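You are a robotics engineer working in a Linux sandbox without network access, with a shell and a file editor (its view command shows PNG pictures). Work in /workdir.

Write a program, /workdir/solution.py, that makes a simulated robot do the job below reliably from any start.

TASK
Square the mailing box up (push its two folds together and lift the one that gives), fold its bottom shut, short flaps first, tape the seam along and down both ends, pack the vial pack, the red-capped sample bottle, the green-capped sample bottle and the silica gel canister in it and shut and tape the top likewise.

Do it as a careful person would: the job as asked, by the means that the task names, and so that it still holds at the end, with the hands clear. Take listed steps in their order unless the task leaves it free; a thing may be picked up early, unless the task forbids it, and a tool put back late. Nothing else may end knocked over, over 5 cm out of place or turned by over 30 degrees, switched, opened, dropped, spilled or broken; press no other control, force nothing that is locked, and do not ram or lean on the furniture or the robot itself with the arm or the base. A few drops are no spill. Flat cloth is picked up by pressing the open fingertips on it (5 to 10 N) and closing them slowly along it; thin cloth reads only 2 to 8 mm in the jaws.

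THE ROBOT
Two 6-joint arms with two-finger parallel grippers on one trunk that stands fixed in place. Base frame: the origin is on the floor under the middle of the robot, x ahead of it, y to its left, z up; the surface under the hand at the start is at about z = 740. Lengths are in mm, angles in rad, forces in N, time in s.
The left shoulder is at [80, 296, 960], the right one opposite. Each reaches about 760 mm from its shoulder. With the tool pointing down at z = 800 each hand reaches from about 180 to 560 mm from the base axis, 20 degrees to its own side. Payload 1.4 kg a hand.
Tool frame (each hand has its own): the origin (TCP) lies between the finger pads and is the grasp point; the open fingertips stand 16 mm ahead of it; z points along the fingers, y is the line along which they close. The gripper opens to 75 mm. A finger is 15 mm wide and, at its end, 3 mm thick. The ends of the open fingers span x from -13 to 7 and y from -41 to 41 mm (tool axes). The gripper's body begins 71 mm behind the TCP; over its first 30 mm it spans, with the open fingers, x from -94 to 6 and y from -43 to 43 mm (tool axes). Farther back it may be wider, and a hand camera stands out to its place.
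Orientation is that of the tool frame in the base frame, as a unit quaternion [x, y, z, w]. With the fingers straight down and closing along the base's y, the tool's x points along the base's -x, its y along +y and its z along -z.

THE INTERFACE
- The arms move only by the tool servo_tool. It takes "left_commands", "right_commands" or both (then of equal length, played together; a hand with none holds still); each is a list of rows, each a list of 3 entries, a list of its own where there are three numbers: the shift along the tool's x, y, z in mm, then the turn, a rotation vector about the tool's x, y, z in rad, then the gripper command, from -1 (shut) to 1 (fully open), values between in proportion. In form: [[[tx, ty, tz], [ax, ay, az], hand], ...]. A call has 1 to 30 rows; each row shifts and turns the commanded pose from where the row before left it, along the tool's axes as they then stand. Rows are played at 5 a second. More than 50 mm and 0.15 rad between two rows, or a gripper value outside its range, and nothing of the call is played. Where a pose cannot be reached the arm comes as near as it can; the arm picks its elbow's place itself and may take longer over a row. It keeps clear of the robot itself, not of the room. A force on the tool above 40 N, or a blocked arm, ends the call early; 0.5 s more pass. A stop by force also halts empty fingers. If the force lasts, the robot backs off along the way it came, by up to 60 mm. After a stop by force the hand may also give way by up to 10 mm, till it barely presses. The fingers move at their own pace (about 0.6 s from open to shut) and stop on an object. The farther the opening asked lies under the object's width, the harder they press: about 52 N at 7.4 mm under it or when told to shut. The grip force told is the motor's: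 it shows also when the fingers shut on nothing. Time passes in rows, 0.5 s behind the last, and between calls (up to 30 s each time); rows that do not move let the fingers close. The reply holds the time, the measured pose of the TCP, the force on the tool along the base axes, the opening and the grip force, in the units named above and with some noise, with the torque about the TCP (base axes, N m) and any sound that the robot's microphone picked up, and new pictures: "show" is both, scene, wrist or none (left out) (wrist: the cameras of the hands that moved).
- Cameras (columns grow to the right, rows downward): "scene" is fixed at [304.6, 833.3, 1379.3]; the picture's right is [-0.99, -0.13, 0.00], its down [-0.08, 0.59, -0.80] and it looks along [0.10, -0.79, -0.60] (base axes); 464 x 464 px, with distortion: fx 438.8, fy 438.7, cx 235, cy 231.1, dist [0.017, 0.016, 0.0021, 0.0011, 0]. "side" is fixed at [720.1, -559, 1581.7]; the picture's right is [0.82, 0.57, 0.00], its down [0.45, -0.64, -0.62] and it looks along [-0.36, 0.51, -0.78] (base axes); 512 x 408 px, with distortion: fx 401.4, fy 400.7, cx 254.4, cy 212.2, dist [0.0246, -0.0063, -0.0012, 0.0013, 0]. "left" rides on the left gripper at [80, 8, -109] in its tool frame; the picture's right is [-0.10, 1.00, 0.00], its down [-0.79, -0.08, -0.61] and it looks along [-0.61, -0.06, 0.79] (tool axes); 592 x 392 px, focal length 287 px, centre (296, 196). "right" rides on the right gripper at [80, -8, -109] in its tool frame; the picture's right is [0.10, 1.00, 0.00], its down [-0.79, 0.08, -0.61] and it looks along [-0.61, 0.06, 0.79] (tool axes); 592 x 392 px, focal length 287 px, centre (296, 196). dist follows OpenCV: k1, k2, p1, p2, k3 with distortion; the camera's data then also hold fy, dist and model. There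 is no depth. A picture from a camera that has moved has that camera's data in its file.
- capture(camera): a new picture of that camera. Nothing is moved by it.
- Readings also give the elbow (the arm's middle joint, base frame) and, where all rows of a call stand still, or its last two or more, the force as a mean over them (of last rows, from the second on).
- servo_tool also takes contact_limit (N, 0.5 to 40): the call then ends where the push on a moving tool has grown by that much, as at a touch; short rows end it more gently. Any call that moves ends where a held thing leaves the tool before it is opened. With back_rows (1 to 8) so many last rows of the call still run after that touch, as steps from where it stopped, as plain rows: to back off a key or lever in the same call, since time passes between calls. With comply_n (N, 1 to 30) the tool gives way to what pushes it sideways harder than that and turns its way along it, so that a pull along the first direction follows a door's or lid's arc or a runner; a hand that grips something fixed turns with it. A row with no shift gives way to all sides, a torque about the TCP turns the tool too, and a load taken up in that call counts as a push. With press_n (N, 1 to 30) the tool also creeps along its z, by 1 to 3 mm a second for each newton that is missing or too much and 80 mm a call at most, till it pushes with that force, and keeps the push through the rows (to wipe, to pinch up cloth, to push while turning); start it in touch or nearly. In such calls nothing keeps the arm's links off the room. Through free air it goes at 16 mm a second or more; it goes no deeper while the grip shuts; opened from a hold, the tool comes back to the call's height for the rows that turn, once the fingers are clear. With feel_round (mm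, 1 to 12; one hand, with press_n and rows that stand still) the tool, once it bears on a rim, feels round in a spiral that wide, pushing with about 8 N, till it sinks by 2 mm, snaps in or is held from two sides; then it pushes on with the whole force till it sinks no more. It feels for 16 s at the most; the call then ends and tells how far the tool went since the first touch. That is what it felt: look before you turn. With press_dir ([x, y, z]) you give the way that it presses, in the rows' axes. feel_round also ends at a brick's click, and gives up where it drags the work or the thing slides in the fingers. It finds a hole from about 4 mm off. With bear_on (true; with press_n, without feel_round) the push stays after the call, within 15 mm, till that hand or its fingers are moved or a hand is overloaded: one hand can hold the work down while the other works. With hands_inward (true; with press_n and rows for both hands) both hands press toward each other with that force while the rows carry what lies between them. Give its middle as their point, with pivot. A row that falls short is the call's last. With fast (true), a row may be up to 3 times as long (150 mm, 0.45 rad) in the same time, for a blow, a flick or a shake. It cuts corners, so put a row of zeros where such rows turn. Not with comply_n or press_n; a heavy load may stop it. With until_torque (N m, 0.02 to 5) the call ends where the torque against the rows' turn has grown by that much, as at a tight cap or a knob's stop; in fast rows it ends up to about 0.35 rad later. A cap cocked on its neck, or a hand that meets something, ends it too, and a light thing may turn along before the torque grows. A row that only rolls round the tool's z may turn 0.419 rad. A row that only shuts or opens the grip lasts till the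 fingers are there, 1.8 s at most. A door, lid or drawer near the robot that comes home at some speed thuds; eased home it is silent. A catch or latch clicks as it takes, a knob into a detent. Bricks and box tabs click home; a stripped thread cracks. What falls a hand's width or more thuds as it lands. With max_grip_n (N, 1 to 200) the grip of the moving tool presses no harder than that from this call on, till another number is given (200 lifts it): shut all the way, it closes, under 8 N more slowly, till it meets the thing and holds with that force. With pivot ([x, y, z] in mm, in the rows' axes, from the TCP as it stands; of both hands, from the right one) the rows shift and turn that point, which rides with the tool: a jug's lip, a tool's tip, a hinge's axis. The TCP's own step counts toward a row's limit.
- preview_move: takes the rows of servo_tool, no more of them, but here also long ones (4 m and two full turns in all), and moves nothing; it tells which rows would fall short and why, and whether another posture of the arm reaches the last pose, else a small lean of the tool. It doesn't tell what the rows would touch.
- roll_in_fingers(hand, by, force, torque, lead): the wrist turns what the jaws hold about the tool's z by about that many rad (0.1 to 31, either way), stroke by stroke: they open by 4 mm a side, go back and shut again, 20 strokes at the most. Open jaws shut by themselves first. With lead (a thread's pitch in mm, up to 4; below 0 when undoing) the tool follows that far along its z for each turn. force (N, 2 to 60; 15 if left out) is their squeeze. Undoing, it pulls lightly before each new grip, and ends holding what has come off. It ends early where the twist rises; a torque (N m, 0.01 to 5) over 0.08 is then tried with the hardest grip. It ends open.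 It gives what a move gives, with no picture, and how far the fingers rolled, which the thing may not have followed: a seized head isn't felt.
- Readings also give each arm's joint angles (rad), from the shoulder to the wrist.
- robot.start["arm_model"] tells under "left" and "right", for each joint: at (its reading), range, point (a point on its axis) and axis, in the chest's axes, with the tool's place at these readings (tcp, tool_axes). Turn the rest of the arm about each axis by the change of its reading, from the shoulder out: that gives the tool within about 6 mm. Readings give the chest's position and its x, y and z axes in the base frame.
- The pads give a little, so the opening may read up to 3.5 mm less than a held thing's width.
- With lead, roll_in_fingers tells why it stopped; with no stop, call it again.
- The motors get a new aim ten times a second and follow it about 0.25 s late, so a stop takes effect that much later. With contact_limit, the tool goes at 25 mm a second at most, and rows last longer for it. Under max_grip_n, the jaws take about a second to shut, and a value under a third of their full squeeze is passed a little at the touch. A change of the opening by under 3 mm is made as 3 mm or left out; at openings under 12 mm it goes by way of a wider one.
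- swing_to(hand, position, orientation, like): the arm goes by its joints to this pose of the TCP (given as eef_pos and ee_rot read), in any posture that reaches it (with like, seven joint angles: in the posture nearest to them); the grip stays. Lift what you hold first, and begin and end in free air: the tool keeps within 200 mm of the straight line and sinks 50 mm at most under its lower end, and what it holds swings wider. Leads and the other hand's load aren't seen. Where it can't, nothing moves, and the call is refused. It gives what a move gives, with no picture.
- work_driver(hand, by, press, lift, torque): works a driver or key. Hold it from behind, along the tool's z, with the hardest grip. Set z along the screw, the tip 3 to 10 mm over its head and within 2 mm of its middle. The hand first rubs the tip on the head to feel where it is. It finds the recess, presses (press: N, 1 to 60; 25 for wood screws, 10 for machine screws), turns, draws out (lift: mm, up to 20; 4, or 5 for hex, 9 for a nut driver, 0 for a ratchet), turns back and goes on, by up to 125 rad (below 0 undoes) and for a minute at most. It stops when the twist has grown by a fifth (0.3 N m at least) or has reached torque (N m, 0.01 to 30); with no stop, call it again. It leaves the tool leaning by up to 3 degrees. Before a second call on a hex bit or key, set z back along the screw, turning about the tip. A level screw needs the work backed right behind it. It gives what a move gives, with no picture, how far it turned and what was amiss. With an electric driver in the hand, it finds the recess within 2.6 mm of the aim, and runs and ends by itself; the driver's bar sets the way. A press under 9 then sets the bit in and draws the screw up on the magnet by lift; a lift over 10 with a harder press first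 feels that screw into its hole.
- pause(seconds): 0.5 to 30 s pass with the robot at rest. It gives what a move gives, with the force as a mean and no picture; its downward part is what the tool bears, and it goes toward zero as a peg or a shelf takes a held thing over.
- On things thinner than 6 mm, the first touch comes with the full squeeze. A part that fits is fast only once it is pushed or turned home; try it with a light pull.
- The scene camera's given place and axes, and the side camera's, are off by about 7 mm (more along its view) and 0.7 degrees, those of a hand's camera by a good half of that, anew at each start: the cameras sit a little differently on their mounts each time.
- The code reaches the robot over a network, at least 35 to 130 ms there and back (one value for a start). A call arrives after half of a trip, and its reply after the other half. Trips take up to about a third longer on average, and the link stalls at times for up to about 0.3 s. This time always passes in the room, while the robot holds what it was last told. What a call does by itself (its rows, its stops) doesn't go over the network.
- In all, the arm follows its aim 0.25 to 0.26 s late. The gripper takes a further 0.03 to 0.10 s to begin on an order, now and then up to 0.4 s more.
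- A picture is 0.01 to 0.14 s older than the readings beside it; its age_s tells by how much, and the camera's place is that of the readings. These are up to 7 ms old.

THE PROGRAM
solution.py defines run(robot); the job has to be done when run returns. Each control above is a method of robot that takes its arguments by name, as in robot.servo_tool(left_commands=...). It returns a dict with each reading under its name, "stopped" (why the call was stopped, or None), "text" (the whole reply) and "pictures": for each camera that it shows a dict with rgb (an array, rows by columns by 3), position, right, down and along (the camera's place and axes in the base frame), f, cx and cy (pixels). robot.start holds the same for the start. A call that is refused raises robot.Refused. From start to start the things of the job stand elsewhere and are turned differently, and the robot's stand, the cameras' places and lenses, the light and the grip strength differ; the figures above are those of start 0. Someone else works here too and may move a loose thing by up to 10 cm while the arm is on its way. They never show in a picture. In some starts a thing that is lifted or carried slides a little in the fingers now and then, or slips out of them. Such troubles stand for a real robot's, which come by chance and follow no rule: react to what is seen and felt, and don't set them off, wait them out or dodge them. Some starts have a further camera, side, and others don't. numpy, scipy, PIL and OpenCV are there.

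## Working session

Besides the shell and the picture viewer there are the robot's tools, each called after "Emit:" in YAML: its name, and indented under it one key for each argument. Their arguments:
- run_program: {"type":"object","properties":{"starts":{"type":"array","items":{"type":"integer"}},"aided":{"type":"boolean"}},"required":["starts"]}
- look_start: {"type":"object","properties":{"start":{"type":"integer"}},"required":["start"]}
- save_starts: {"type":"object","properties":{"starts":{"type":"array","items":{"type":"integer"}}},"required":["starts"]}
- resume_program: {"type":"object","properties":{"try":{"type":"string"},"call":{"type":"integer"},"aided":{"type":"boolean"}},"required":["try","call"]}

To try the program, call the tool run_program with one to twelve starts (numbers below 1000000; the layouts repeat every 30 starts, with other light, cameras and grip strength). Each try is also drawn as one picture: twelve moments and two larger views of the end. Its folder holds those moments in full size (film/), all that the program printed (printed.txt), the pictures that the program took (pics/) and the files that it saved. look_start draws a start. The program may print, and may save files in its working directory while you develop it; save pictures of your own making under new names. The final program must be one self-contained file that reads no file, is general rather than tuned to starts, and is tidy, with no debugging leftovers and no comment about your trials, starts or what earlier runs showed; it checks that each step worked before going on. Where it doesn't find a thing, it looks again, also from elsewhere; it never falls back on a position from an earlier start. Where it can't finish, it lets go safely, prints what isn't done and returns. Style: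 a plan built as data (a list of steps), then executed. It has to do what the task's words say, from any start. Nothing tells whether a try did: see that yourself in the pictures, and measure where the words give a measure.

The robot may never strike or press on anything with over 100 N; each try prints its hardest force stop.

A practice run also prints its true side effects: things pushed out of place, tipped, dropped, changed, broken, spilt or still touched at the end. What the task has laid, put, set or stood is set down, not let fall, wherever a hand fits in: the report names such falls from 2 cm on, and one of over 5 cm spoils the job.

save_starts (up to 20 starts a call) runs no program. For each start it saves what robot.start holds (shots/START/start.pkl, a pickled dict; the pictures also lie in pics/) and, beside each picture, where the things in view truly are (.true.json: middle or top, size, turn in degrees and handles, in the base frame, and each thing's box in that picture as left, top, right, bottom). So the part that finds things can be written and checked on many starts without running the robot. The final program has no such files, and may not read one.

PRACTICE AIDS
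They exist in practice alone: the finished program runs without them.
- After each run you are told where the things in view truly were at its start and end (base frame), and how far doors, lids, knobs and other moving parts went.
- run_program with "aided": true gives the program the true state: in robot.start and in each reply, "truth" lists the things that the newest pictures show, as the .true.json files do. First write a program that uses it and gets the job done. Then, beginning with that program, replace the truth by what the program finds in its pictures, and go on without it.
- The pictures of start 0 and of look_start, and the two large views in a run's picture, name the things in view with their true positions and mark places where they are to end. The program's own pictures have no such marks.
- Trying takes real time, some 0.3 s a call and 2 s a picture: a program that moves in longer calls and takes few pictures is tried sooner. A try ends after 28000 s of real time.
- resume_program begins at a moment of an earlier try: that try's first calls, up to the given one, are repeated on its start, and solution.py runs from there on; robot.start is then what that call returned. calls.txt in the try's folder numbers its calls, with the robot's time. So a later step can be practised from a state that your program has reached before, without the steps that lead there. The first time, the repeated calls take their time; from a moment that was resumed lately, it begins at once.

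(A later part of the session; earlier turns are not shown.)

View /workdir/tmp/m.png

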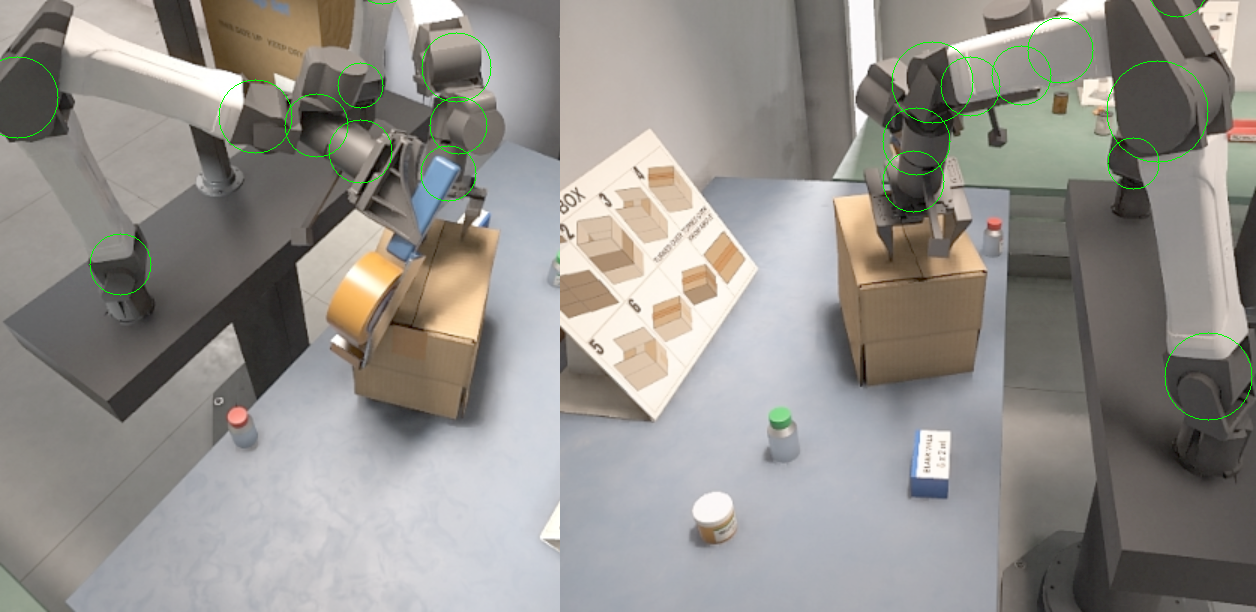

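```bash
cd /workdir; ls; cat lib.py
```

```text
__pycache__
exp
kin.py
lib.py
lib_old.py
mk
mont.py
pic
pics
runs
shots
solution.py
start0
tmp
vis.py
import numpy as np, json, cv2, pickle
from scipy.spatial.transform import Rotation as Rot
np.set_printoptions(precision=1,suppress=True,linewidth=200)
def rot(axis,a):
    x,y,z=axis; c,s=np.cos(a),np.sin(a); C=1-c
    return np.array([[c+x*x*C,x*y*C-z*s,x*z*C+y*s],[y*x*C+z*s,c+y*y*C,y*z*C-x*s],[z*x*C-y*s,z*y*C+x*s,c+z*z*C]])
def rx(d): return rot((1,0,0),np.radians(d))
def ry(d): return rot((0,1,0),np.radians(d))
def rz(d): return rot((0,0,1),np.radians(d))
def V(*a): return np.array(a,float)
def unit(v): v=np.asarray(v,float); return v/np.linalg.norm(v)
def rv(M): return Rot.from_matrix(M).as_rotvec()
def expm(v): return Rot.from_rotvec(v).as_matrix()
D=np.diag([-1.,1,-1])
def axes(z,x=None,y=None):
    z=unit(z)
    if x is not None: x=unit(x-z*np.dot(x,z)); y=np.cross(z,x)
    else: y=unit(y-z*np.dot(y,z)); x=np.cross(y,z)
    return np.c_[x,y,z]
Z=V(0,0,1)
def cross(a,b): return np.array([a[1]*b[2]-a[2]*b[1],a[2]*b[0]-a[0]*b[2],a[0]*b[1]-a[1]*b[0]])
class Arm:
    """q = azimuth, shoulder, elbow, wrist pitch, wrist yaw, roll"""
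    K=np.array([80,80,80,10,10,10.]); LO=np.radians([-148,-88,2,-88,-88,-118]); HI=np.radians([148,118,175,88,88,118])
    L1=264.; L2=np.hypot(245,60); BEND=np.arctan2(60,245)
    def __init__(s,base): s.base=base
    def fk(s,q,full=False):
        r=V(np.cos(q[0]),np.sin(q[0]),0); l=V(-r[1],r[0],0); way=lambda a:r*np.cos(a)-Z*np.sin(a)
        S=s.base+20*r; E=S+s.L1*way(q[1]-np.pi/2); a=q[1]+q[2]-np.pi/2; J=E+s.L2*way(a-s.BEND); f=way(a+q[3]); W=J+74*f
        x0=way(a+q[3]+np.pi/2); z=f*np.cos(q[4])+l*np.sin(q[4]); x=x0*np.cos(q[5])+cross(z,x0)*np.sin(q[5])
        p=W+166.3*z+44*x; R=np.array([x,cross(z,x),z]).T
        return (p,R,np.array([s.base,S,E,J,W,W]),np.array([Z,l,l,l,-x0,z])) if full else (p,R)
    def ik(s,p,R):
        x,z=R[:,0],R[:,2]; W=p-166.3*z-44*x-s.base; az=np.arctan2(W[1],W[0]); r=V(np.cos(az),np.sin(az),0); l=V(-r[1],r[0],0)
        ph=np.arctan2(-z[2],z@r); x0=-r*np.sin(ph)-Z*np.cos(ph); a,h=W@r-20-74*np.cos(ph),W[2]+74*np.sin(ph); d=np.hypot(a,h); over=d-s.L1-s.L2
        ac=lambda c:np.arccos(min(1,max(-1,c)))
        q2=np.arctan2(a,h)-ac((s.L1**2+d*d-s.L2**2)/(2*s.L1*d)); q3=ac((d*d-s.L1**2-s.L2**2)/(2*s.L1*s.L2))+s.BEND
        return V(az,q2,q3,ph-q2-q3+np.pi/2,np.arcsin(min(1,max(-1,z@l))),np.arctan2(cross(x0,x)@z,x0@x)),over
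    def room(s,p,R):
        q,over=s.ik(p,R)
        return min(np.degrees(min((q-s.LO).min(),(s.HI-q).min())),-over)
    def slack(s,p,R):
        q,over=s.ik(p,R); return np.r_[np.degrees(np.minimum(q-s.LO,s.HI-q)),-over]
    def fit(s,p,R,least=2.5):
        for _ in range(25):
            m=s.slack(p,R); i=int(np.argmin(m))
            if m[i]>=least-.05: break
            nudge=lambda v:(p+v[:3],expm(v[3:]*.02)@R)
            g=np.array([s.slack(*nudge(e*.01))[i]-m[i] for e in np.eye(6)])/.01
            v=g*(least-m[i])/(g@g+1e-6); p,R=nudge(v*min(1,15/np.linalg.norm(v)))
        return p,R
    def push(s,p,R,F,at=None,M=None):
        q,e=s.ik(p,R); pp,RR,P,A=s.fk(q,True)
        tau=np.cross(A,(p if at is None else at)-P)@F/1000+(0 if M is None else A@M)
        p2,R2=s.fk(q+tau/s.K)
        return p+p2-pp,R2@RR.T@R
class Bot:
    def q(s,h): return np.array(s.last[h+'_joint angles'])[[0,1,3,4,5,6]]
    def push(s,h,p,R,F,at=None): return s.arm[h].push(p,R,np.array(F,float),at)
    def save(s): s.log[0][0]['_base']=BASE; pickle.dump(s.log,open('log.pkl','wb'))
    def __init__(s,robot):
        s.arm={'left':Arm(V(60,300,959.8)),'right':Arm(V(60,-300,959.8))}
        s.r=robot; s.truth={}; s.cmd={}; s.g={}; s.log=[]; s.take(robot.start)
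        for h in('left','right'):
            s.cmd[h]=s.pose(h); s.g[h]=float(np.clip(s.last[h+'_width']/37.5-1,-1,1))
    def take(s,r):
        if 'left_eef_pos' in r: s.last=r
        s.log.append(({k:v for k,v in r.items() if k!='pictures'},dict(s.cmd),dict(s.g)))
        for l in r['text'].split('\n'):
            if not l.startswith(('left_','right_','chest','time_s','taken','stops so far','left joints allow','right joints allow')): print('  TXT',l[:260])
        for t in r.get('truth') or []: s.truth[t['name'].replace('mailing box ','')]=t
        return r
    def pose(s,h): return np.array(s.last[h+'_eef_pos']),Rot.from_quat(s.last[h+'_ee_rot']).as_matrix()
    def F(s,h): return np.array(s.last[h+'_contact_force'])
    def rep(s,h,tag=''):
        p,R=s.pose(h); c=s.cmd[h]
        print(f"{tag} t{s.last['time_s']} {h[0]} p{p} dp{p-c[0]} dR{np.degrees(rv(R@c[1].T))} F{s.F(h)} w{s.last[h+'_width']} g{s.last[h+'_grip_force']}",s.last['stopped'] or '',s.last.get('sound',''))
    def swing(s,h,p,R,**k):
        r=s.r.swing_to(hand=h,position=list(map(float,p)),orientation=list(Rot.from_matrix(R).as_quat()),**k); s.cmd[h]=(np.array(p,float),R); s.take(r)
    def cap(s,c):
        r=s.take(s.r.capture(camera=c)); return r['pictures'][c]
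    def move(s,left=None,right=None,step=25,ang=0.12,hold=0,**k):
        """left/right: list of (p,R[,g]) waypoints, None entries keep"""
        W={h:w for h,w in(('left',left),('right',right)) if w is not None}
        W={h:([w] if isinstance(w,tuple) else w) for h,w in W.items()}
        n=max(len(w) for w in W.values()); P={h:[] for h in W}; cur={h:(*s.cmd[h],s.g[h]) for h in W}
        for i in range(n):
            nx={}; m=1
            for h,w in W.items():
                t=w[min(i,len(w)-1)]; c=cur[h]
                nx[h]=(c[0] if t[0] is None else np.array(t[0],float),c[1] if t[1] is None else t[1],t[2] if len(t)>2 else c[2])
                m=max(m,int(np.ceil(np.linalg.norm(nx[h][0]-c[0])/step-1e-6)),int(np.ceil(np.linalg.norm(rv(c[1].T@nx[h][1]))/ang-1e-6)))
            for h in W:
                c,t=cur[h],nx[h]; v=rv(c[1].T@t[1])
                P[h]+=[(c[0]+(t[0]-c[0])*j/m,c[1]@expm(v*j/m),t[2]) for j in range(1,m+1)]
            cur=nx
        for h in W: P[h]+=[P[h][-1]]*hold
        N=len(P[h])
        for h in W:
            Q=[(*s.arm[h].fit(p,R),g) for p,R,g in P[h]]
            dv=[(np.linalg.norm(a[0]-c[0]),np.degrees(np.linalg.norm(rv(a[1].T@c[1])))) for a,c in zip(Q,P[h])]
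            if np.max(dv)>2: print('FIT',h,np.max(dv,0),'end',np.array(dv[-1]))
            P[h]=Q
        for h in W:
            i=0
            while i<len(P[h]):
                a=P[h][i-1] if i else s.cmd[h]; c=P[h][i]; v=rv(a[1].T@c[1])
                if np.linalg.norm(v)>(.44 if k.get('fast') else .149) or np.linalg.norm(c[0]-a[0])>(149 if k.get('fast') else 49.5):
                    for o in W:
                        a=P[o][i-1] if i else s.cmd[o]; c=P[o][i]; P[o].insert(i,(*s.arm[o].fit((a[0]+c[0])/2,a[1]@expm(rv(a[1].T@c[1])/2),1.5),c[2]))
                    if len(P[h])>N+200: raise RuntimeError('path breaks')
                else: i+=1
        N=len(P[h])
        for a in range(0,N,30):
            kw={}
            for h in W:
                rows=[]; p0,R0=s.cmd[h]
                for p,R,g in P[h][a:a+30]:
                    rows.append([(R0.T@(p-p0)).tolist(),rv(R0.T@R).tolist(),float(g)]); p0,R0=p,R
                kw[h+'_commands']=rows; s.cmd[h]=(p0,R0); s.g[h]=g
            kk=dict(k)
            if a+30<N: kk.pop('show',None)
            r=s.take(s.r.servo_tool(**kw,**kk))
            if r['stopped'] or 'out of reach' in r['text']:
                print('STOPPED',r['stopped'])
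                for h in W: s.cmd[h]=s.pose(h)
                s.log[-1][1].update(s.cmd)
                break
        return r
    def jmove(s,step=40,**W):
        P={}
        for h,t in W.items():
            a=s.arm[h]; q0=a.ik(*s.cmd[h])[0]; q1=a.ik(t[0],t[1])[0]
            q1=a.ik(*a.fit(t[0],t[1]))[0]
            P[h]=[(*a.fk(q0+(q1-q0)*f),*t[2:]) for f in np.linspace(0,1,7)[1:-1]]+[t]
        return s.move(**P,step=step,ang=.145)
    def grip(s,h,g,**k): return s.move(**{h:(None,None,g)},hold=1,**k)
    def angles(s):
        return ' '.join(f"{''.join(w[0] for w in n.split())}={t['now']:.1f}" for n,t in s.truth.items() if 'now' in t)

def boxframe(b):
    t=b.truth['back wall']; l=b.truth['left wall']
    u=unit((np.array(t['centre'])-l['centre'])*[1,1,0]); w=np.cross([0,0,1],u); C=np.array(t['centre'])-85*u; C[2]=740
    return C,u,w
Z=V(0,0,1)

def run(robot):
    b=Bot(robot)
    if RESUME:
        for h in b.cmd: b.cmd[h]=tuple(map(np.array,RESUME[0][h])); b.g[h]=RESUME[1][h]
        b.truth.update(RESUME[2])
    try: main(b)
    finally: b.save()
RESUME=None; BASE=0

def tilted(u,w,t): return axes(-Z*np.cos(np.radians(t))+u*np.sin(np.radians(t)),x=-w)
def tip(p,R): return p-16*R[:,2]
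def short(n): return ''.join(w[0] for w in n.replace('mailing box ','').split())
def snap(b,tag,cams=('side',),hands=True):
    T={}
    for c in cams:
        b.cap(c); T.update({t['name']:t for t in b.log[-1][0].get('truth') or []})
    m=T.get('mailing box',{})
    print(tag,*(('L',b.pose('left')[0].round(),b.F('left').round(),'R',b.pose('right')[0].round(),b.F('right').round()) if hands else ()),' '.join(f"{short(n)}={t['now']:.0f}" for n,t in T.items() if 'now' in t and abs(t['now'])>2),m.get('centre'),m.get('yaw'),m.get('tilt'))
    return T
def wallang(T):
    for n in ('left wall','right wall','back wall'):
        t=T.get('mailing box '+n)
        if t: return t['now'] if n!='back wall' else 180-t['now']
def boxpose(b,cams=('side','scene')):
    T=snap(b,'pose',cams,False); g=lambda n:T.get('mailing box '+n if n else 'mailing box')
    c=lambda n:np.array(g(n)['centre'])
    if g('left wall') and g('right wall'): O=(c('left wall')+c('right wall'))/2; u=unit(c('right wall')-c('left wall'))
    else:
        O=(c('')+c('back wall'))/2; wl=g('left wall') or g('right wall'); u=unit(np.array(wl['centre'])-O)*(-1 if g('left wall') else 1)
    e3=np.array((g('back wall') or g('left wall') or g('right wall'))['axis'])
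    return O,axes(e3,x=u)
```

```bash
cd /workdir; ls exp; cat exp/sq.py; cat exp/stand.py; cat exp/fold2.py; cat exp/gun.py; cat mk pic
```

```text
e1.py
e10.py
e11.py
e12.py
e13.py
e14.py
e2.py
e3.py
e4.py
e5.py
e6.py
e7.py
e8.py
e9.py
fold.py
fold2.py
gun.py
sq.py
stand.py
turn.py
def square(b,top,verbose=True):
    C,u,w=boxframe(b)
    RL=tilted(u,w,30); RR=tilted(u,w,-12); out=lambda R:R[:,1]*np.sign(R[:,1]@u)
    rt=lambda p,R,g=75:tip(p,R)-out(R)*g/2
    b.move(left=(tip(C-225*u+40*Z,RL),RL,-1),right=(rt(C+225*u+40*Z,RR),RR,1),step=40)
    b.move(left=(tip(C-225*u-4*Z,RL),RL),right=(rt(C+225*u-4*Z,RR),RR),step=8)
    for F in (20,26,31):
        b.move(left=b.push('left',tip(C-208*u,RL),RL,F*u-3*Z),right=b.push('right',rt(C+202*u,RR),RR,-F*u-1*Z),step=12,hold=2)
        b.move(right=b.push('right',rt(C+201*u+28*Z,RR),RR,-F*u+1*Z),step=6,hold=2)
        if wallang(snap(b,f'F{F}'))>6: break
    H=C+35*u+3.5*Z
    def cradle(ph,F,lift=0):
        a=np.radians(ph); td=max(12,ph/2) if ph<90 else 90-ph/2; t=np.radians(td); R=tilted(u,w,-td)
        e=u*np.cos(a)+Z*np.sin(a); K=H+170*e+3.5*Z+u*(3.5*np.tan(np.pi/2-a/2) if td>=90-ph else 2)
        I=K-u*(75*np.sin(a+t)/np.sin(a) if td>=90-ph else 75/np.cos(t))
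        return b.push('right',tip(I+out(R)*37.5,R)+lift*Z,R,F)
    for ph,F in ((20,16),(30,10),(45,7),(60,5),(75,4)):
        b.move(left=b.push('left',tip(C-208*u,RL),RL,F*u-3*Z),right=cradle(ph,-F*u,5),step=10,hold=1)
        if verbose: snap(b,f'ph{ph} F{F}')
    b.move(right=cradle(92,-6*Z-2*u),step=10); snap(b,'cr')
    b.move(left=(tip(C-240*u+20*Z,RL),RL),step=10); b.move(left=(V(300,330,950),D))
    for ph in range(100,top+1,10):
        b.move(right=cradle(ph,-6*Z-1*u),step=10)
        if verbose or ph==top: snap(b,f'ph{ph}')
    b.move(right=[cradle(ph,-1*Z) for ph in range(top,99,-10)],step=10); snap(b,'back')
    p,R=b.cmd['right']; b.move(right=(p+25*u+40*Z,R),step=8); snap(b,'rel')
def stand(b,O,yaw0,c1,yaw1,over=5):
    h='left'; T=axes(rz(-32)@V(1,0,0),y=Z); t=V(-135.5+25,20,85)
    def at(th,f,extra=0,lift=0,back=0):
        B=rz(yaw0+(yaw1-yaw0)*f)@ry(th); a=np.radians(th); c=O[:2]+(np.array(c1)-O[:2])*f
        P=V(*c,740+135.5*np.sin(a)+87*np.cos(a)+lift); R=B@ry(extra)@T
        return P+B@t-back*R[:,2],R
    p,R=at(0,0,22,0,55); b.jmove(left=(V(300,260,1050),rz(-20)@ry(-20)@R,0)); b.jmove(left=(p+V(-10,0,70),R)); b.move(left=(p,R)); snap(b,"pre")
    b.move(left=at(0,0,22,5),step=10,hold=1); b.grip(h,-1); snap(b,'pinched')
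    b.move(left=[at(th,th/90,max(over,22-th/2),15) for th in (15,30,45,60,75,90)],step=15,ang=.1)
    b.move(left=at(90,1,over/2,-3),step=6,hold=1); snap(b,'down')
    b.grip(h,0); b.move(left=at(90,1,0,20,70),step=15); snap(b,'free')
SG={'left':-1,'right':1}
def onflap(hinge,n,th,t,kap,r=68,gap=0):
    """both fingertips on the outer face of a flap at angle th; the tool leans t outward and is turned kap about the flap's normal"""
    a=np.radians(th); tt=np.radians(t); e=n*np.sin(a)+Z*np.cos(a); N=-n*np.cos(a)+Z*np.sin(a)
    R=rot(N,np.radians(kap))@axes(n*np.sin(tt)-Z*np.cos(tt),x=-n); gam=np.radians(43-t); P=hinge+r*e
    if a<gam: P=P+N*(85-r)*np.tan(gam-a)
    return P+(2+gap)*N-R@V(np.interp(th+t,(80,100),(-13,7)),0,16),R,N,hinge+r*e
def hinges(b,end='bottom',cams=('side','scene')):
    T=snap(b,'hinges',cams,False); H={}
    for n in ('left','right','front','back'):
        t=T.get(f'mailing box {n} {end} flap')
        if t: H[n]=(np.array(t['pivot']),np.array(t['axis']),t['now'])
    return H
def frame(H):
    O=(H['front'][0]+H['back'][0])/2; d=H['front'][1]*np.sign(H['front'][1][1]); print('O',O,'az',np.degrees(np.arctan2(d[1],d[0])).round()); return O,unit(d*[1,1,0])
def foldpair(b,cfg,top=135,r=68,verbose=True,g=0.2,lead=16):
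    tl=lambda th:np.interp(th,(0,45,90,135),(12,24,38,32))
    def at(h,th,gap=0,F=0):
        hg,nn,kap=cfg[h]; p,R,N,P=onflap(hg,nn,th,tl(th),np.interp(th,(0,45,90,135),kap),r,gap)
        return b.push(h,p,R,-F*N,P)+(g,)
    grid=np.arange(-10,160,2.)
    tab={h:np.array([at(h,t)[0] for t in grid]) for h in cfg}
    meas=lambda h:float(grid[np.argmin(np.linalg.norm(tab[h]-b.pose(h)[0],axis=1))])
    for h in cfg: print([round(b.arm[h].room(*at(h,th,0,5)[:2])) for th in range(0,136,15)])
    b.jmove(**{h:(at(h,0,30)[0]+15*Z,at(h,0,30)[1],g) for h in cfg})
    b.move(**{h:at(h,0,12) for h in cfg},step=12); snap(b,'ready')
    F={h:2. for h in cfg}; th=0
    for i in range(22):
        b.move(**{h:at(h,th,0,F[h]) for h in cfg},step=8,hold=1); m={h:meas(h) for h in cfg}
        if verbose: snap(b,f'th{th:.0f} m{list(m.values())} F{np.array(list(F.values()))}',hands=False)
        for h in cfg: F[h]=float(np.clip(F[h]+.2*(th-m[h]),1,14))
        if min(m.values())>top-6: break
        th=min(top,np.mean(list(m.values()))+lead)
    b.move(**{h:[at(h,t,3) for t in range(int(th),79,-15)] for h in cfg},step=12,hold=1); snap(b,f'back')
    b.move(**{h:(b.cmd[h][0]+40*Z-20*cfg[h][1],None) for h in cfg})
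def longpair(b,O,d,top=92,r=66,dwell=10):
    n=np.cross(Z,d)   # toward the robot
    cfg={'left':(O-85*n+12*d,n,-d),'right':(O+85*n-12*d,-n,d)}
    def at(h,th,gap=0,F=0):
        hg,nn,al=cfg[h]; a=np.radians(th); t=np.radians(55); e=nn*np.sin(a)+Z*np.cos(a); N=-nn*np.cos(a)+Z*np.sin(a)
        R=axes(al*np.sin(t)-Z*np.cos(t),x=-al); P=hg+r*e
        return b.push(h,P+(2+gap+np.interp(th,(0,30,90),(7,3,0)))*N-R@V(7,0,16),R,-F*N,P)+(-1,)
    for h in cfg: print([round(b.arm[h].room(*at(h,th,0,3)[:2])) for th in range(0,91,15)])
    b.move(**{h:(b.cmd[h][0]*[1,1,0]+1045*Z+50*-cfg[h][2],None,-1) for h in cfg})
    b.jmove(**{h:(at(h,0,25)[0]+40*Z,at(h,0,25)[1]) for h in cfg}); b.move(**{h:at(h,0,15) for h in cfg},step=12); snap(b,'ready')
    for th in (15,30,45,60,75,top):
        b.move(**{h:at(h,th,0,np.interp(th,(0,60,90),(2,4,6))) for h in cfg},step=8,hold=1); snap(b,f'th{th}')
    b.take(b.r.pause(seconds=dwell))
    b.move(**{h:[at(h,t,3) for t in (75,60,45)] for h in cfg},step=12)
    b.move(**{h:(b.cmd[h][0]+30*Z-90*cfg[h][2],None) for h in cfg}); snap(b,'free',('side','scene'))
def holdseam(b,O,d,s=75,F=14,up=0):
    t=np.radians(55); R=axes(-d*np.sin(t)-Z*np.cos(t),x=d); P=O+s*d+(2+up)*Z
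    return b.push('left',P-R@V(7,0,16),R,-F*Z,P)+(1,)
def sideflap(hg,n,al,th,r=70,gap=0,t=50):
    a=np.radians(th); t=np.radians(t); e=n*np.sin(a)+Z*np.cos(a); N=-n*np.cos(a)+Z*np.sin(a)
    R=axes(al*np.sin(t)-Z*np.cos(t),x=-al); P=hg+r*e
    return P+(2+gap+np.interp(th,(0,30,90),(10,4,0)))*N-R@V(7,0,16),R,N,P
def pair(b,fn,top,g,dwell=10,lead=14,verbose=True,back=45,F0=3):
    def at(h,th,gap=0,F=0):
        p,R,N,P=fn[h](th,gap); return b.push(h,*b.arm[h].fit(p,R),-F*N,P)+(g[h],)
    grid=np.arange(-10,top+25,2.); tab={h:np.array([at(h,t)[0] for t in grid]) for h in fn}
    meas=lambda h:float(grid[np.argmin(np.linalg.norm(tab[h]-b.pose(h)[0],axis=1))])
    b.jmove(**{h:(at(h,0,25)[0]+35*Z,at(h,0,25)[1],g[h]) for h in fn})
    b.move(**{h:at(h,0,12) for h in fn},step=12); snap(b,'ready')
    F={h:F0 for h in fn}; th=8
    for i in range(22):
        b.move(**{h:at(h,th,0,F[h]) for h in fn},step=8,hold=1); m={h:meas(h) for h in fn}
        if verbose: snap(b,f'th{th:.0f} m{list(m.values())} F{np.array(list(F.values()))}',hands=False)
        for h in fn: F[h]=float(np.clip(F[h]+.18*(th-m[h]),1,14))
        if min(m.values())>top-6: break
        th=min(top,np.mean(list(m.values()))+lead)
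    b.take(b.r.pause(seconds=dwell))
    b.move(**{h:[at(h,t,4) for t in range(int(th),back-1,-15)] for h in fn},step=12,hold=1)
def longpair(b,O,d):
    n=np.cross(Z,d)
    b.move(left=(b.cmd['left'][0]*[1,1,0]+1045*Z+50*d,None,-1),right=(b.cmd['right'][0]*[1,1,0]+1045*Z-20*d,None))
    pair(b,{'left':lambda th,gap:sideflap(O-85*n+15*d,n,-d,th,70,gap),'right':lambda th,gap:onflap(O+85*n-10*d,-n,th,np.interp(th,(0,45,90),(15,28,45)),0,68,gap)},94,{'left':-1,'right':.4},back=34)
    b.move(left=(b.cmd['left'][0]+30*Z+90*d,None),right=(b.cmd['right'][0]+50*Z+20*n,None)); snap(b,'free')
def rollflap(b,O,d,side,top=78,pitch=20,V0=7):
    n=np.cross(Z,d)*side; hg=O-85*n; ax=np.cross(Z,n); a=np.radians(pitch); R0=axes(-d*np.cos(a)-Z*np.sin(a),x=-Z)
    def at(th,back=0,F=0,lead=0):
        M=rot(ax,np.radians(th)); R=rot(ax,np.radians(th+lead))@R0; p=hg+M@(102*d+58*Z)-back*R[:,2]
        return b.push('left',p,R,-F*Z)
    print([round(b.arm['left'].room(*at(th))) for th in range(0,91,15)])
    b.jmove(left=at(0,60)+(0,)); b.move(left=at(0),step=12,hold=1); b.grip('left',-1); snap(b,'pinch')
    for th in (15,30,45,60,top):
        b.move(left=at(th,0,V0,5),step=8,ang=.08,hold=1); snap(b,f'th{th} w{b.last["left_width"]}')
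    b.take(b.r.pause(seconds=10))
    b.move(left=[at(60,0,3),at(46,0,1)],step=10,hold=1); b.grip('left',-.4); b.move(left=at(46,60),step=12); snap(b,'free')
def holdseam(b,O,d,s=75,F=14,up=0,t=55,H=0):
    t=np.radians(t); R=axes(-d*np.sin(t)-Z*np.cos(t),x=d); P=O+s*d+(2+up)*Z
    return b.push('left',P-R@V(7,0,16),R,-F*Z+H*d,P)+(1,)
def gunR(d,lam):
    l=np.radians(lam); X=-Z*np.cos(l)-d*np.sin(l); Y=-d*np.cos(l)+Z*np.sin(l); return np.c_[X,Y,np.cross(X,Y)]
def gtool(gx,flip,gam=0,gz=0):
    g=np.radians(gam); return V(gx,-17,gz),axes(V(np.sin(g),0,-np.cos(g)),x=V(1 if flip else -1,0,0))
def gunpose(b,cams=('right',)):
    for c in cams: b.cap(c)
    g=b.truth['blue tape gun']; return np.array(g['centre']),rz(g['yaw'])
def flipgun(b,gx=-62):
    b.jmove(right=(V(430,-400,900),D,1)); c,G=gunpose(b); t,T=gtool(-70,0)
    b.move(right=[(c+G@t+60*Z,G@T),(c+G@t,G@T)],step=15); b.grip('right',-1)
    G2=rz(70); c2=V(480,-400,769)-G2@V(35,7.5,0)
    b.move(right=[(c+G@t+70*Z,G@T),(c2+G2@t+70*Z,G2@T)],step=15)
    b.move(right=(c2+G2@t,G2@T),step=8,hold=1); b.grip('right',1)
    b.move(right=(c2+G2@t+100*Z,G2@T)); c,G=gunpose(b); t,T=gtool(gx,1)
    b.jmove(right=(c+G@t+70*Z,G@T)); b.move(right=(c+G@t,G@T),step=15); b.grip('right',-1); gunpose(b)
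    b.move(right=(c+G@t+150*Z,G@T),step=15); gunpose(b,('side','right'))
    return t,T
ROLLER=V(141.5,-50.5,0)
def gp(roller,d,lam,t,T):
    G=gunR(d,lam); return roller+G@(t-ROLLER),G@T
def gpush(b,roller,d,lam,t,T,F=V(0,0,0),W=5.3):
    G=gunR(d,lam); p,R=gp(roller,d,lam,t,T); com=roller+G@(V(20,-5,-5)-ROLLER)
    return b.arm['right'].push(p,R,F+W*Z,roller,np.cross(com-roller,W*Z)/1000)
def grep(b,tag,t,T):
    p,R=b.pose('right'); G=R@T.T; n0=len(b.log)
    print(tag,'roller',p+G@(ROLLER-t),'X',G[:,0]*57.3,'F',b.F('right'),'M',b.last['right_ft_torque'],b.last['right_width'],b.last.get('sound',''))
SEEN=set()
def news(b):
    for n,x in b.truth.items():
        if n not in SEEN or 'tape' in n:
            if 'flap' not in n and 'wall' not in n: print('   ',{k:v for k,v in x.items() if k not in('box','handles')})
            SEEN.add(n)
class Gun:
    def __init__(s,b,O,d): s.b,s.O,s.d=b,O,d; s.t,s.T=gtool(-62,1); s.off=V(0,0,0); s.W=4.6
    def where(s):
        p,R=s.b.pose('right'); G=R@s.T.T; r=p+G@(ROLLER-s.t)-s.O; d=s.d
        return V(r@d,r@np.cross(Z,d),r[2]),np.degrees(np.arctan2(-G[:,0]@d,-G[2,0]))
    def at(s,x,z,lam,Fd=0,Fz=0,n=0): return gpush(s.b,s.O+x*s.d+z*Z+n*np.cross(Z,s.d),s.d,lam,s.t,s.T,Fd*s.d-Fz*Z,s.W)
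    def go(s,x,z,lam,Fd=0,Fz=0,tag='',cams=(),step=8,n=0,**k):
        s.b.move(right=s.at(x,z,lam,Fd,Fz,n),step=step,ang=.06,hold=3,**k); w,l=s.where()
        print(tag,(x,z,lam,Fd,Fz),'->',w.round(),l.round(),'F',s.b.F('right').round(),'M',s.b.last['right_ft_torque'],s.b.last.get('sound',''))
        if cams: snap(s.b,'  ',cams,False)
        for n,x in s.b.truth.items():
            if n not in SEEN and 'flap' not in n and 'wall' not in n: print('NEW',x); SEEN.add(n)
    def track(s,cam='side'):
        s.b.cap(cam); T={t['name'].replace('mailing box ',''):t for t in s.b.log[-1][0]['truth']}
        m=T.get('mailing box')
        if m:
            d=rz(m['yaw'])@V(1,0,0); d*=np.sign(d@s.d); c=np.array(m['centre']); n=np.cross(Z,d); O=c-85*n*np.sign((c-s.O)@n); O[2]=s.O[2]
            print('      box moved',(O-s.O).round(),' '.join(f"{short(n)}={t['now']:.0f}" for n,t in T.items() if 'now' in t and ('front' in n or 'back' in n) and 'flap' in n)); s.O,s.d=O,d
#!/usr/bin/env python3
# mk file [run call]
import sys,pickle,glob,py_compile
s=open('/workdir/lib.py').read()+open(sys.argv[1]).read()
if len(sys.argv)>2:
    d=glob.glob(f'/workdir/runs/{int(sys.argv[2]):03d}_*')[0]; n=int(sys.argv[3]); L=pickle.load(open(d+'/log.pkl','rb'))
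    base=L[0][0].get('_base',0); T={}
    for e in L[:n-base+1]:
        for t in e[0].get('truth') or []: T[t['name'].replace('mailing box ','')]=t
    e=L[n-base]; print(d,e[0].get('time_s'),open(d+'/calls.txt').read().split('\n')[n-1])
    s+=f"\nRESUME={repr(({h:(c[0].tolist(),c[1].tolist()) for h,c in e[1].items()},{h:float(g) for h,g in e[2].items()},T))}\nBASE={n}\n"
open('/workdir/solution.py','w').write(s); py_compile.compile('/workdir/solution.py',doraise=True)
#!/usr/bin/env python3
# pic run cam cols scale [crop] [slice a:b]
import sys,glob,subprocess
d=glob.glob(f'/workdir/runs/{int(sys.argv[1]):03d}_*')[0]; fs=sorted(f for c in sys.argv[2].split(',') for f in glob.glob(d+f'/pics/*_{c}.png') if '/000_' not in f)
crop=sys.argv[5] if len(sys.argv)>5 and sys.argv[5]!='-' else ''
if len(sys.argv)>6: fs=eval(f'fs[{sys.argv[6]}]') if ':' in sys.argv[6] else [fs[int(i)] for i in sys.argv[6].split(',')]
subprocess.run(['/workdir/mont.py','/workdir/tmp/m.png',sys.argv[3],sys.argv[4]]+[f+('@'+crop if crop else '') for f in fs]); print(len(fs))
```

```bash
cd /workdir; ls runs; cat exp/e14.py; cat solution.py | tail -40 | cut -c1-300; cat vis.py; cat mont.py
```

```text
003_start0
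004_start0
005_start0
006_start0
007_start0
008_start0
009_start0
010_start0
011_start0
012_start0
013_start0
014_start0
015_start0
016_start0
017_start0
018_start0
019_start0
020_start0
021_start0
022_start0
023_start0
024_start0
025_start0
026_start0
027_start0
028_start0
029_start0
030_start0
031_start0
032_start0
033_start0
def main(b):
    H=hinges(b); O,d=frame(H); SEEN.update(b.truth); g=Gun(b,O,d)
    b.move(left=[holdseam(b,O,d,85,14,0,40),holdseam(b,O,d,90,24,0,25,-4)],step=10,hold=2); b.rep('left'); g.track()
    g.go(-150,-45,-40,step=20)
    for F in (3,4.5,6,7.5,9,10.5):
        g.go(-134,-45,-40,F); g.go(-134,-39,-40,F)
        g.track()
        if 'heard: rip' in str([e[0]['text'] for e in b.log[-3:]]): break
    F+=1
    g.go(-134,-20,-40,F); g.go(-134,-3,-35,F); g.track()
    g.go(-131,8,-20,F*.7,F*.7); g.go(-120,14,-5,3,F); g.go(-100,14,10,2,9); g.track(); g.go(-60,14,15,2,9); g.go(-20,14,15,2,9); g.go(10,14,15,2,9); g.track(); b.cap('scene'); b.rep('left')
    p,R=b.pose('right'); G=R@T.T; n0=len(b.log)
    print(tag,'roller',p+G@(ROLLER-t),'X',G[:,0]*57.3,'F',b.F('right'),'M',b.last['right_ft_torque'],b.last['right_width'],b.last.get('sound',''))
SEEN=set()
def news(b):
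    for n,x in b.truth.items():
        if n not in SEEN or 'tape' in n:
            if 'flap' not in n and 'wall' not in n: print('   ',{k:v for k,v in x.items() if k not in('box','handles')})
            SEEN.add(n)
class Gun:
    def __init__(s,b,O,d): s.b,s.O,s.d=b,O,d; s.t,s.T=gtool(-62,1); s.off=V(0,0,0); s.W=4.6
    def where(s):
        p,R=s.b.pose('right'); G=R@s.T.T; r=p+G@(ROLLER-s.t)-s.O; d=s.d
        return V(r@d,r@np.cross(Z,d),r[2]),np.degrees(np.arctan2(-G[:,0]@d,-G[2,0]))
    def at(s,x,z,lam,Fd=0,Fz=0,n=0): return gpush(s.b,s.O+x*s.d+z*Z+n*np.cross(Z,s.d),s.d,lam,s.t,s.T,Fd*s.d-Fz*Z,s.W)
    def go(s,x,z,lam,Fd=0,Fz=0,tag='',cams=(),step=8,n=0,**k):
        s.b.move(right=s.at(x,z,lam,Fd,Fz,n),step=step,ang=.06,hold=3,**k); w,l=s.where()
        print(tag,(x,z,lam,Fd,Fz),'->',w.round(),l.round(),'F',s.b.F('right').round(),'M',s.b.last['right_ft_torque'],s.b.last.get('sound',''))
        if cams: snap(s.b,'  ',cams,False)
        for n,x in s.b.truth.items():
            if n not in SEEN and 'flap' not in n and 'wall' not in n: print('NEW',x); SEEN.add(n)
    def track(s,cam='side'):
        s.b.cap(cam); T={t['name'].replace('mailing box ',''):t for t in s.b.log[-1][0]['truth']}
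        m=T.get('mailing box')
        if m:
            d=rz(m['yaw'])@V(1,0,0); d*=np.sign(d@s.d); c=np.array(m['centre']); n=np.cross(Z,d); O=c-85*n*np.sign((c-s.O)@n); O[2]=s.O[2]
            print('      box moved',(O-s.O).round(),' '.join(f"{short(n)}={t['now']:.0f}" for n,t in T.items() if 'now' in t and ('front' in n or 'back' in n) and 'flap' in n)); s.O,s.d=O,d
def main(b):
    H=hinges(b); O,d=frame(H); SEEN.update(b.truth); g=Gun(b,O,d)
    b.move(left=[holdseam(b,O,d,85,14,0,40),holdseam(b,O,d,90,24,0,25,-4)],step=10,hold=2); b.rep('left'); g.track()
    g.go(-150,-45,-40,step=20)
    for F in (3,4.5,6,7.5,9,10.5):
        g.go(-134,-45,-40,F); g.go(-134,-39,-40,F)
        g.track()
        if 'heard: rip' in str([e[0]['text'] for e in b.log[-3:]]): break
    F+=1
    g.go(-134,-20,-40,F); g.go(-134,-3,-35,F); g.track()
    g.go(-131,8,-20,F*.7,F*.7); g.go(-120,14,-5,3,F); g.go(-100,14,10,2,9); g.track(); g.go(-60,14,15,2,9); g.go(-20,14,15,2,9); g.go(10,14,15,2,9); g.track(); b.cap('scene'); b.rep('left')

RESUME=({'left': ([359.9418699321646, 79.13773585946765, 869.8716298729207], [[-0.4249471504772723, 0.8952762849590703, 0.13379197618367236], [0.6717612196793455, 0.4109587517414445, -0.6163195340909069], [-0.6067592463540751, -0.1720269686909573, -0.7760476396503218]]), 'right': ([531.5261055795114
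BASE=203
import numpy as np, json, cv2
from PIL import Image
def load(f):
    f=f.rsplit('.',1)[0] if f.endswith(('.png','.json')) else f
    c=json.load(open(f+'.json')); c={k:(np.array(v) if isinstance(v,list) else v) for k,v in c.items()}
    c['rgb']=np.array(Image.open(f+'.png').convert('RGB')); return c
def proj(c,P):
    M=np.array([c['right'],c['down'],c['along']]); X=(np.asarray(P,float)-c['position'])@M.T
    x,y=X[...,0]/X[...,2],X[...,1]/X[...,2]
    if 'dist' in c:
        k1,k2,p1,p2,k3=c['dist']; r=x*x+y*y; k=1+k1*r+k2*r*r+k3*r**3
        x,y=x*k+2*p1*x*y+p2*(r+2*x*x),y*k+p1*(r+2*y*y)+2*p2*x*y
    return np.stack([c['f']*x+c['cx'],c.get('fy',c['f'])*y+c['cy']],-1)
def ortho(c,o,u,v,W,H,s):
    a,b=np.meshgrid(np.arange(W)-W/2,np.arange(H)-H/2)
    P=np.array(o)+a[...,None]*np.array(u)/s+b[...,None]*np.array(v)/s
    m=proj(c,P).astype(np.float32); return cv2.remap(c['rgb'],m[...,0],m[...,1],cv2.INTER_CUBIC)
def grid(im,s,step=20):
    im=im.copy(); H,W=im.shape[:2]
    for k in range(-400,401,step):
        x=int(W/2+k*s); y=int(H/2+k*s)
        for kk in range(-400,401,step): cv2.circle(im,(x,int(H/2+kk*s)),1,(0,255,0),-1)
        cv2.putText(im,str(k),(x-8,10),0,.3,(255,255,0)); cv2.putText(im,str(-k),(0,y+3),0,.3,(255,255,0))
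    return im
#!/usr/bin/env python3
# mont.py out cols scale files...   (file may end in @rot180 or @x0,y0,x1,y1)
import sys
from PIL import Image, ImageDraw
import os
if os.path.exists(sys.argv[1]): os.remove(sys.argv[1])
out,cols,sc=sys.argv[1],int(sys.argv[2]),float(sys.argv[3]); ims=[]
for f in sys.argv[4:]:
    f,*o=f.split('@'); im=Image.open(f).convert('RGB')
    for k in o:
        if k=='r': im=im.rotate(180)
        else: im=im.crop(tuple(map(int,k.split(','))))
    im=im.resize((int(im.width*sc),int(im.height*sc)),Image.LANCZOS)
    ImageDraw.Draw(im).text((3,3),f.split('/')[-1][:-4],fill=(255,255,0)); ims.append(im)
w=max(i.width for i in ims);h=max(i.height for i in ims)
W=Image.new('RGB',(w*cols,h*((len(ims)+cols-1)//cols)))
for k,i in enumerate(ims): W.paste(i,(k%cols*w,k//cols*h))
W.save(out)
```

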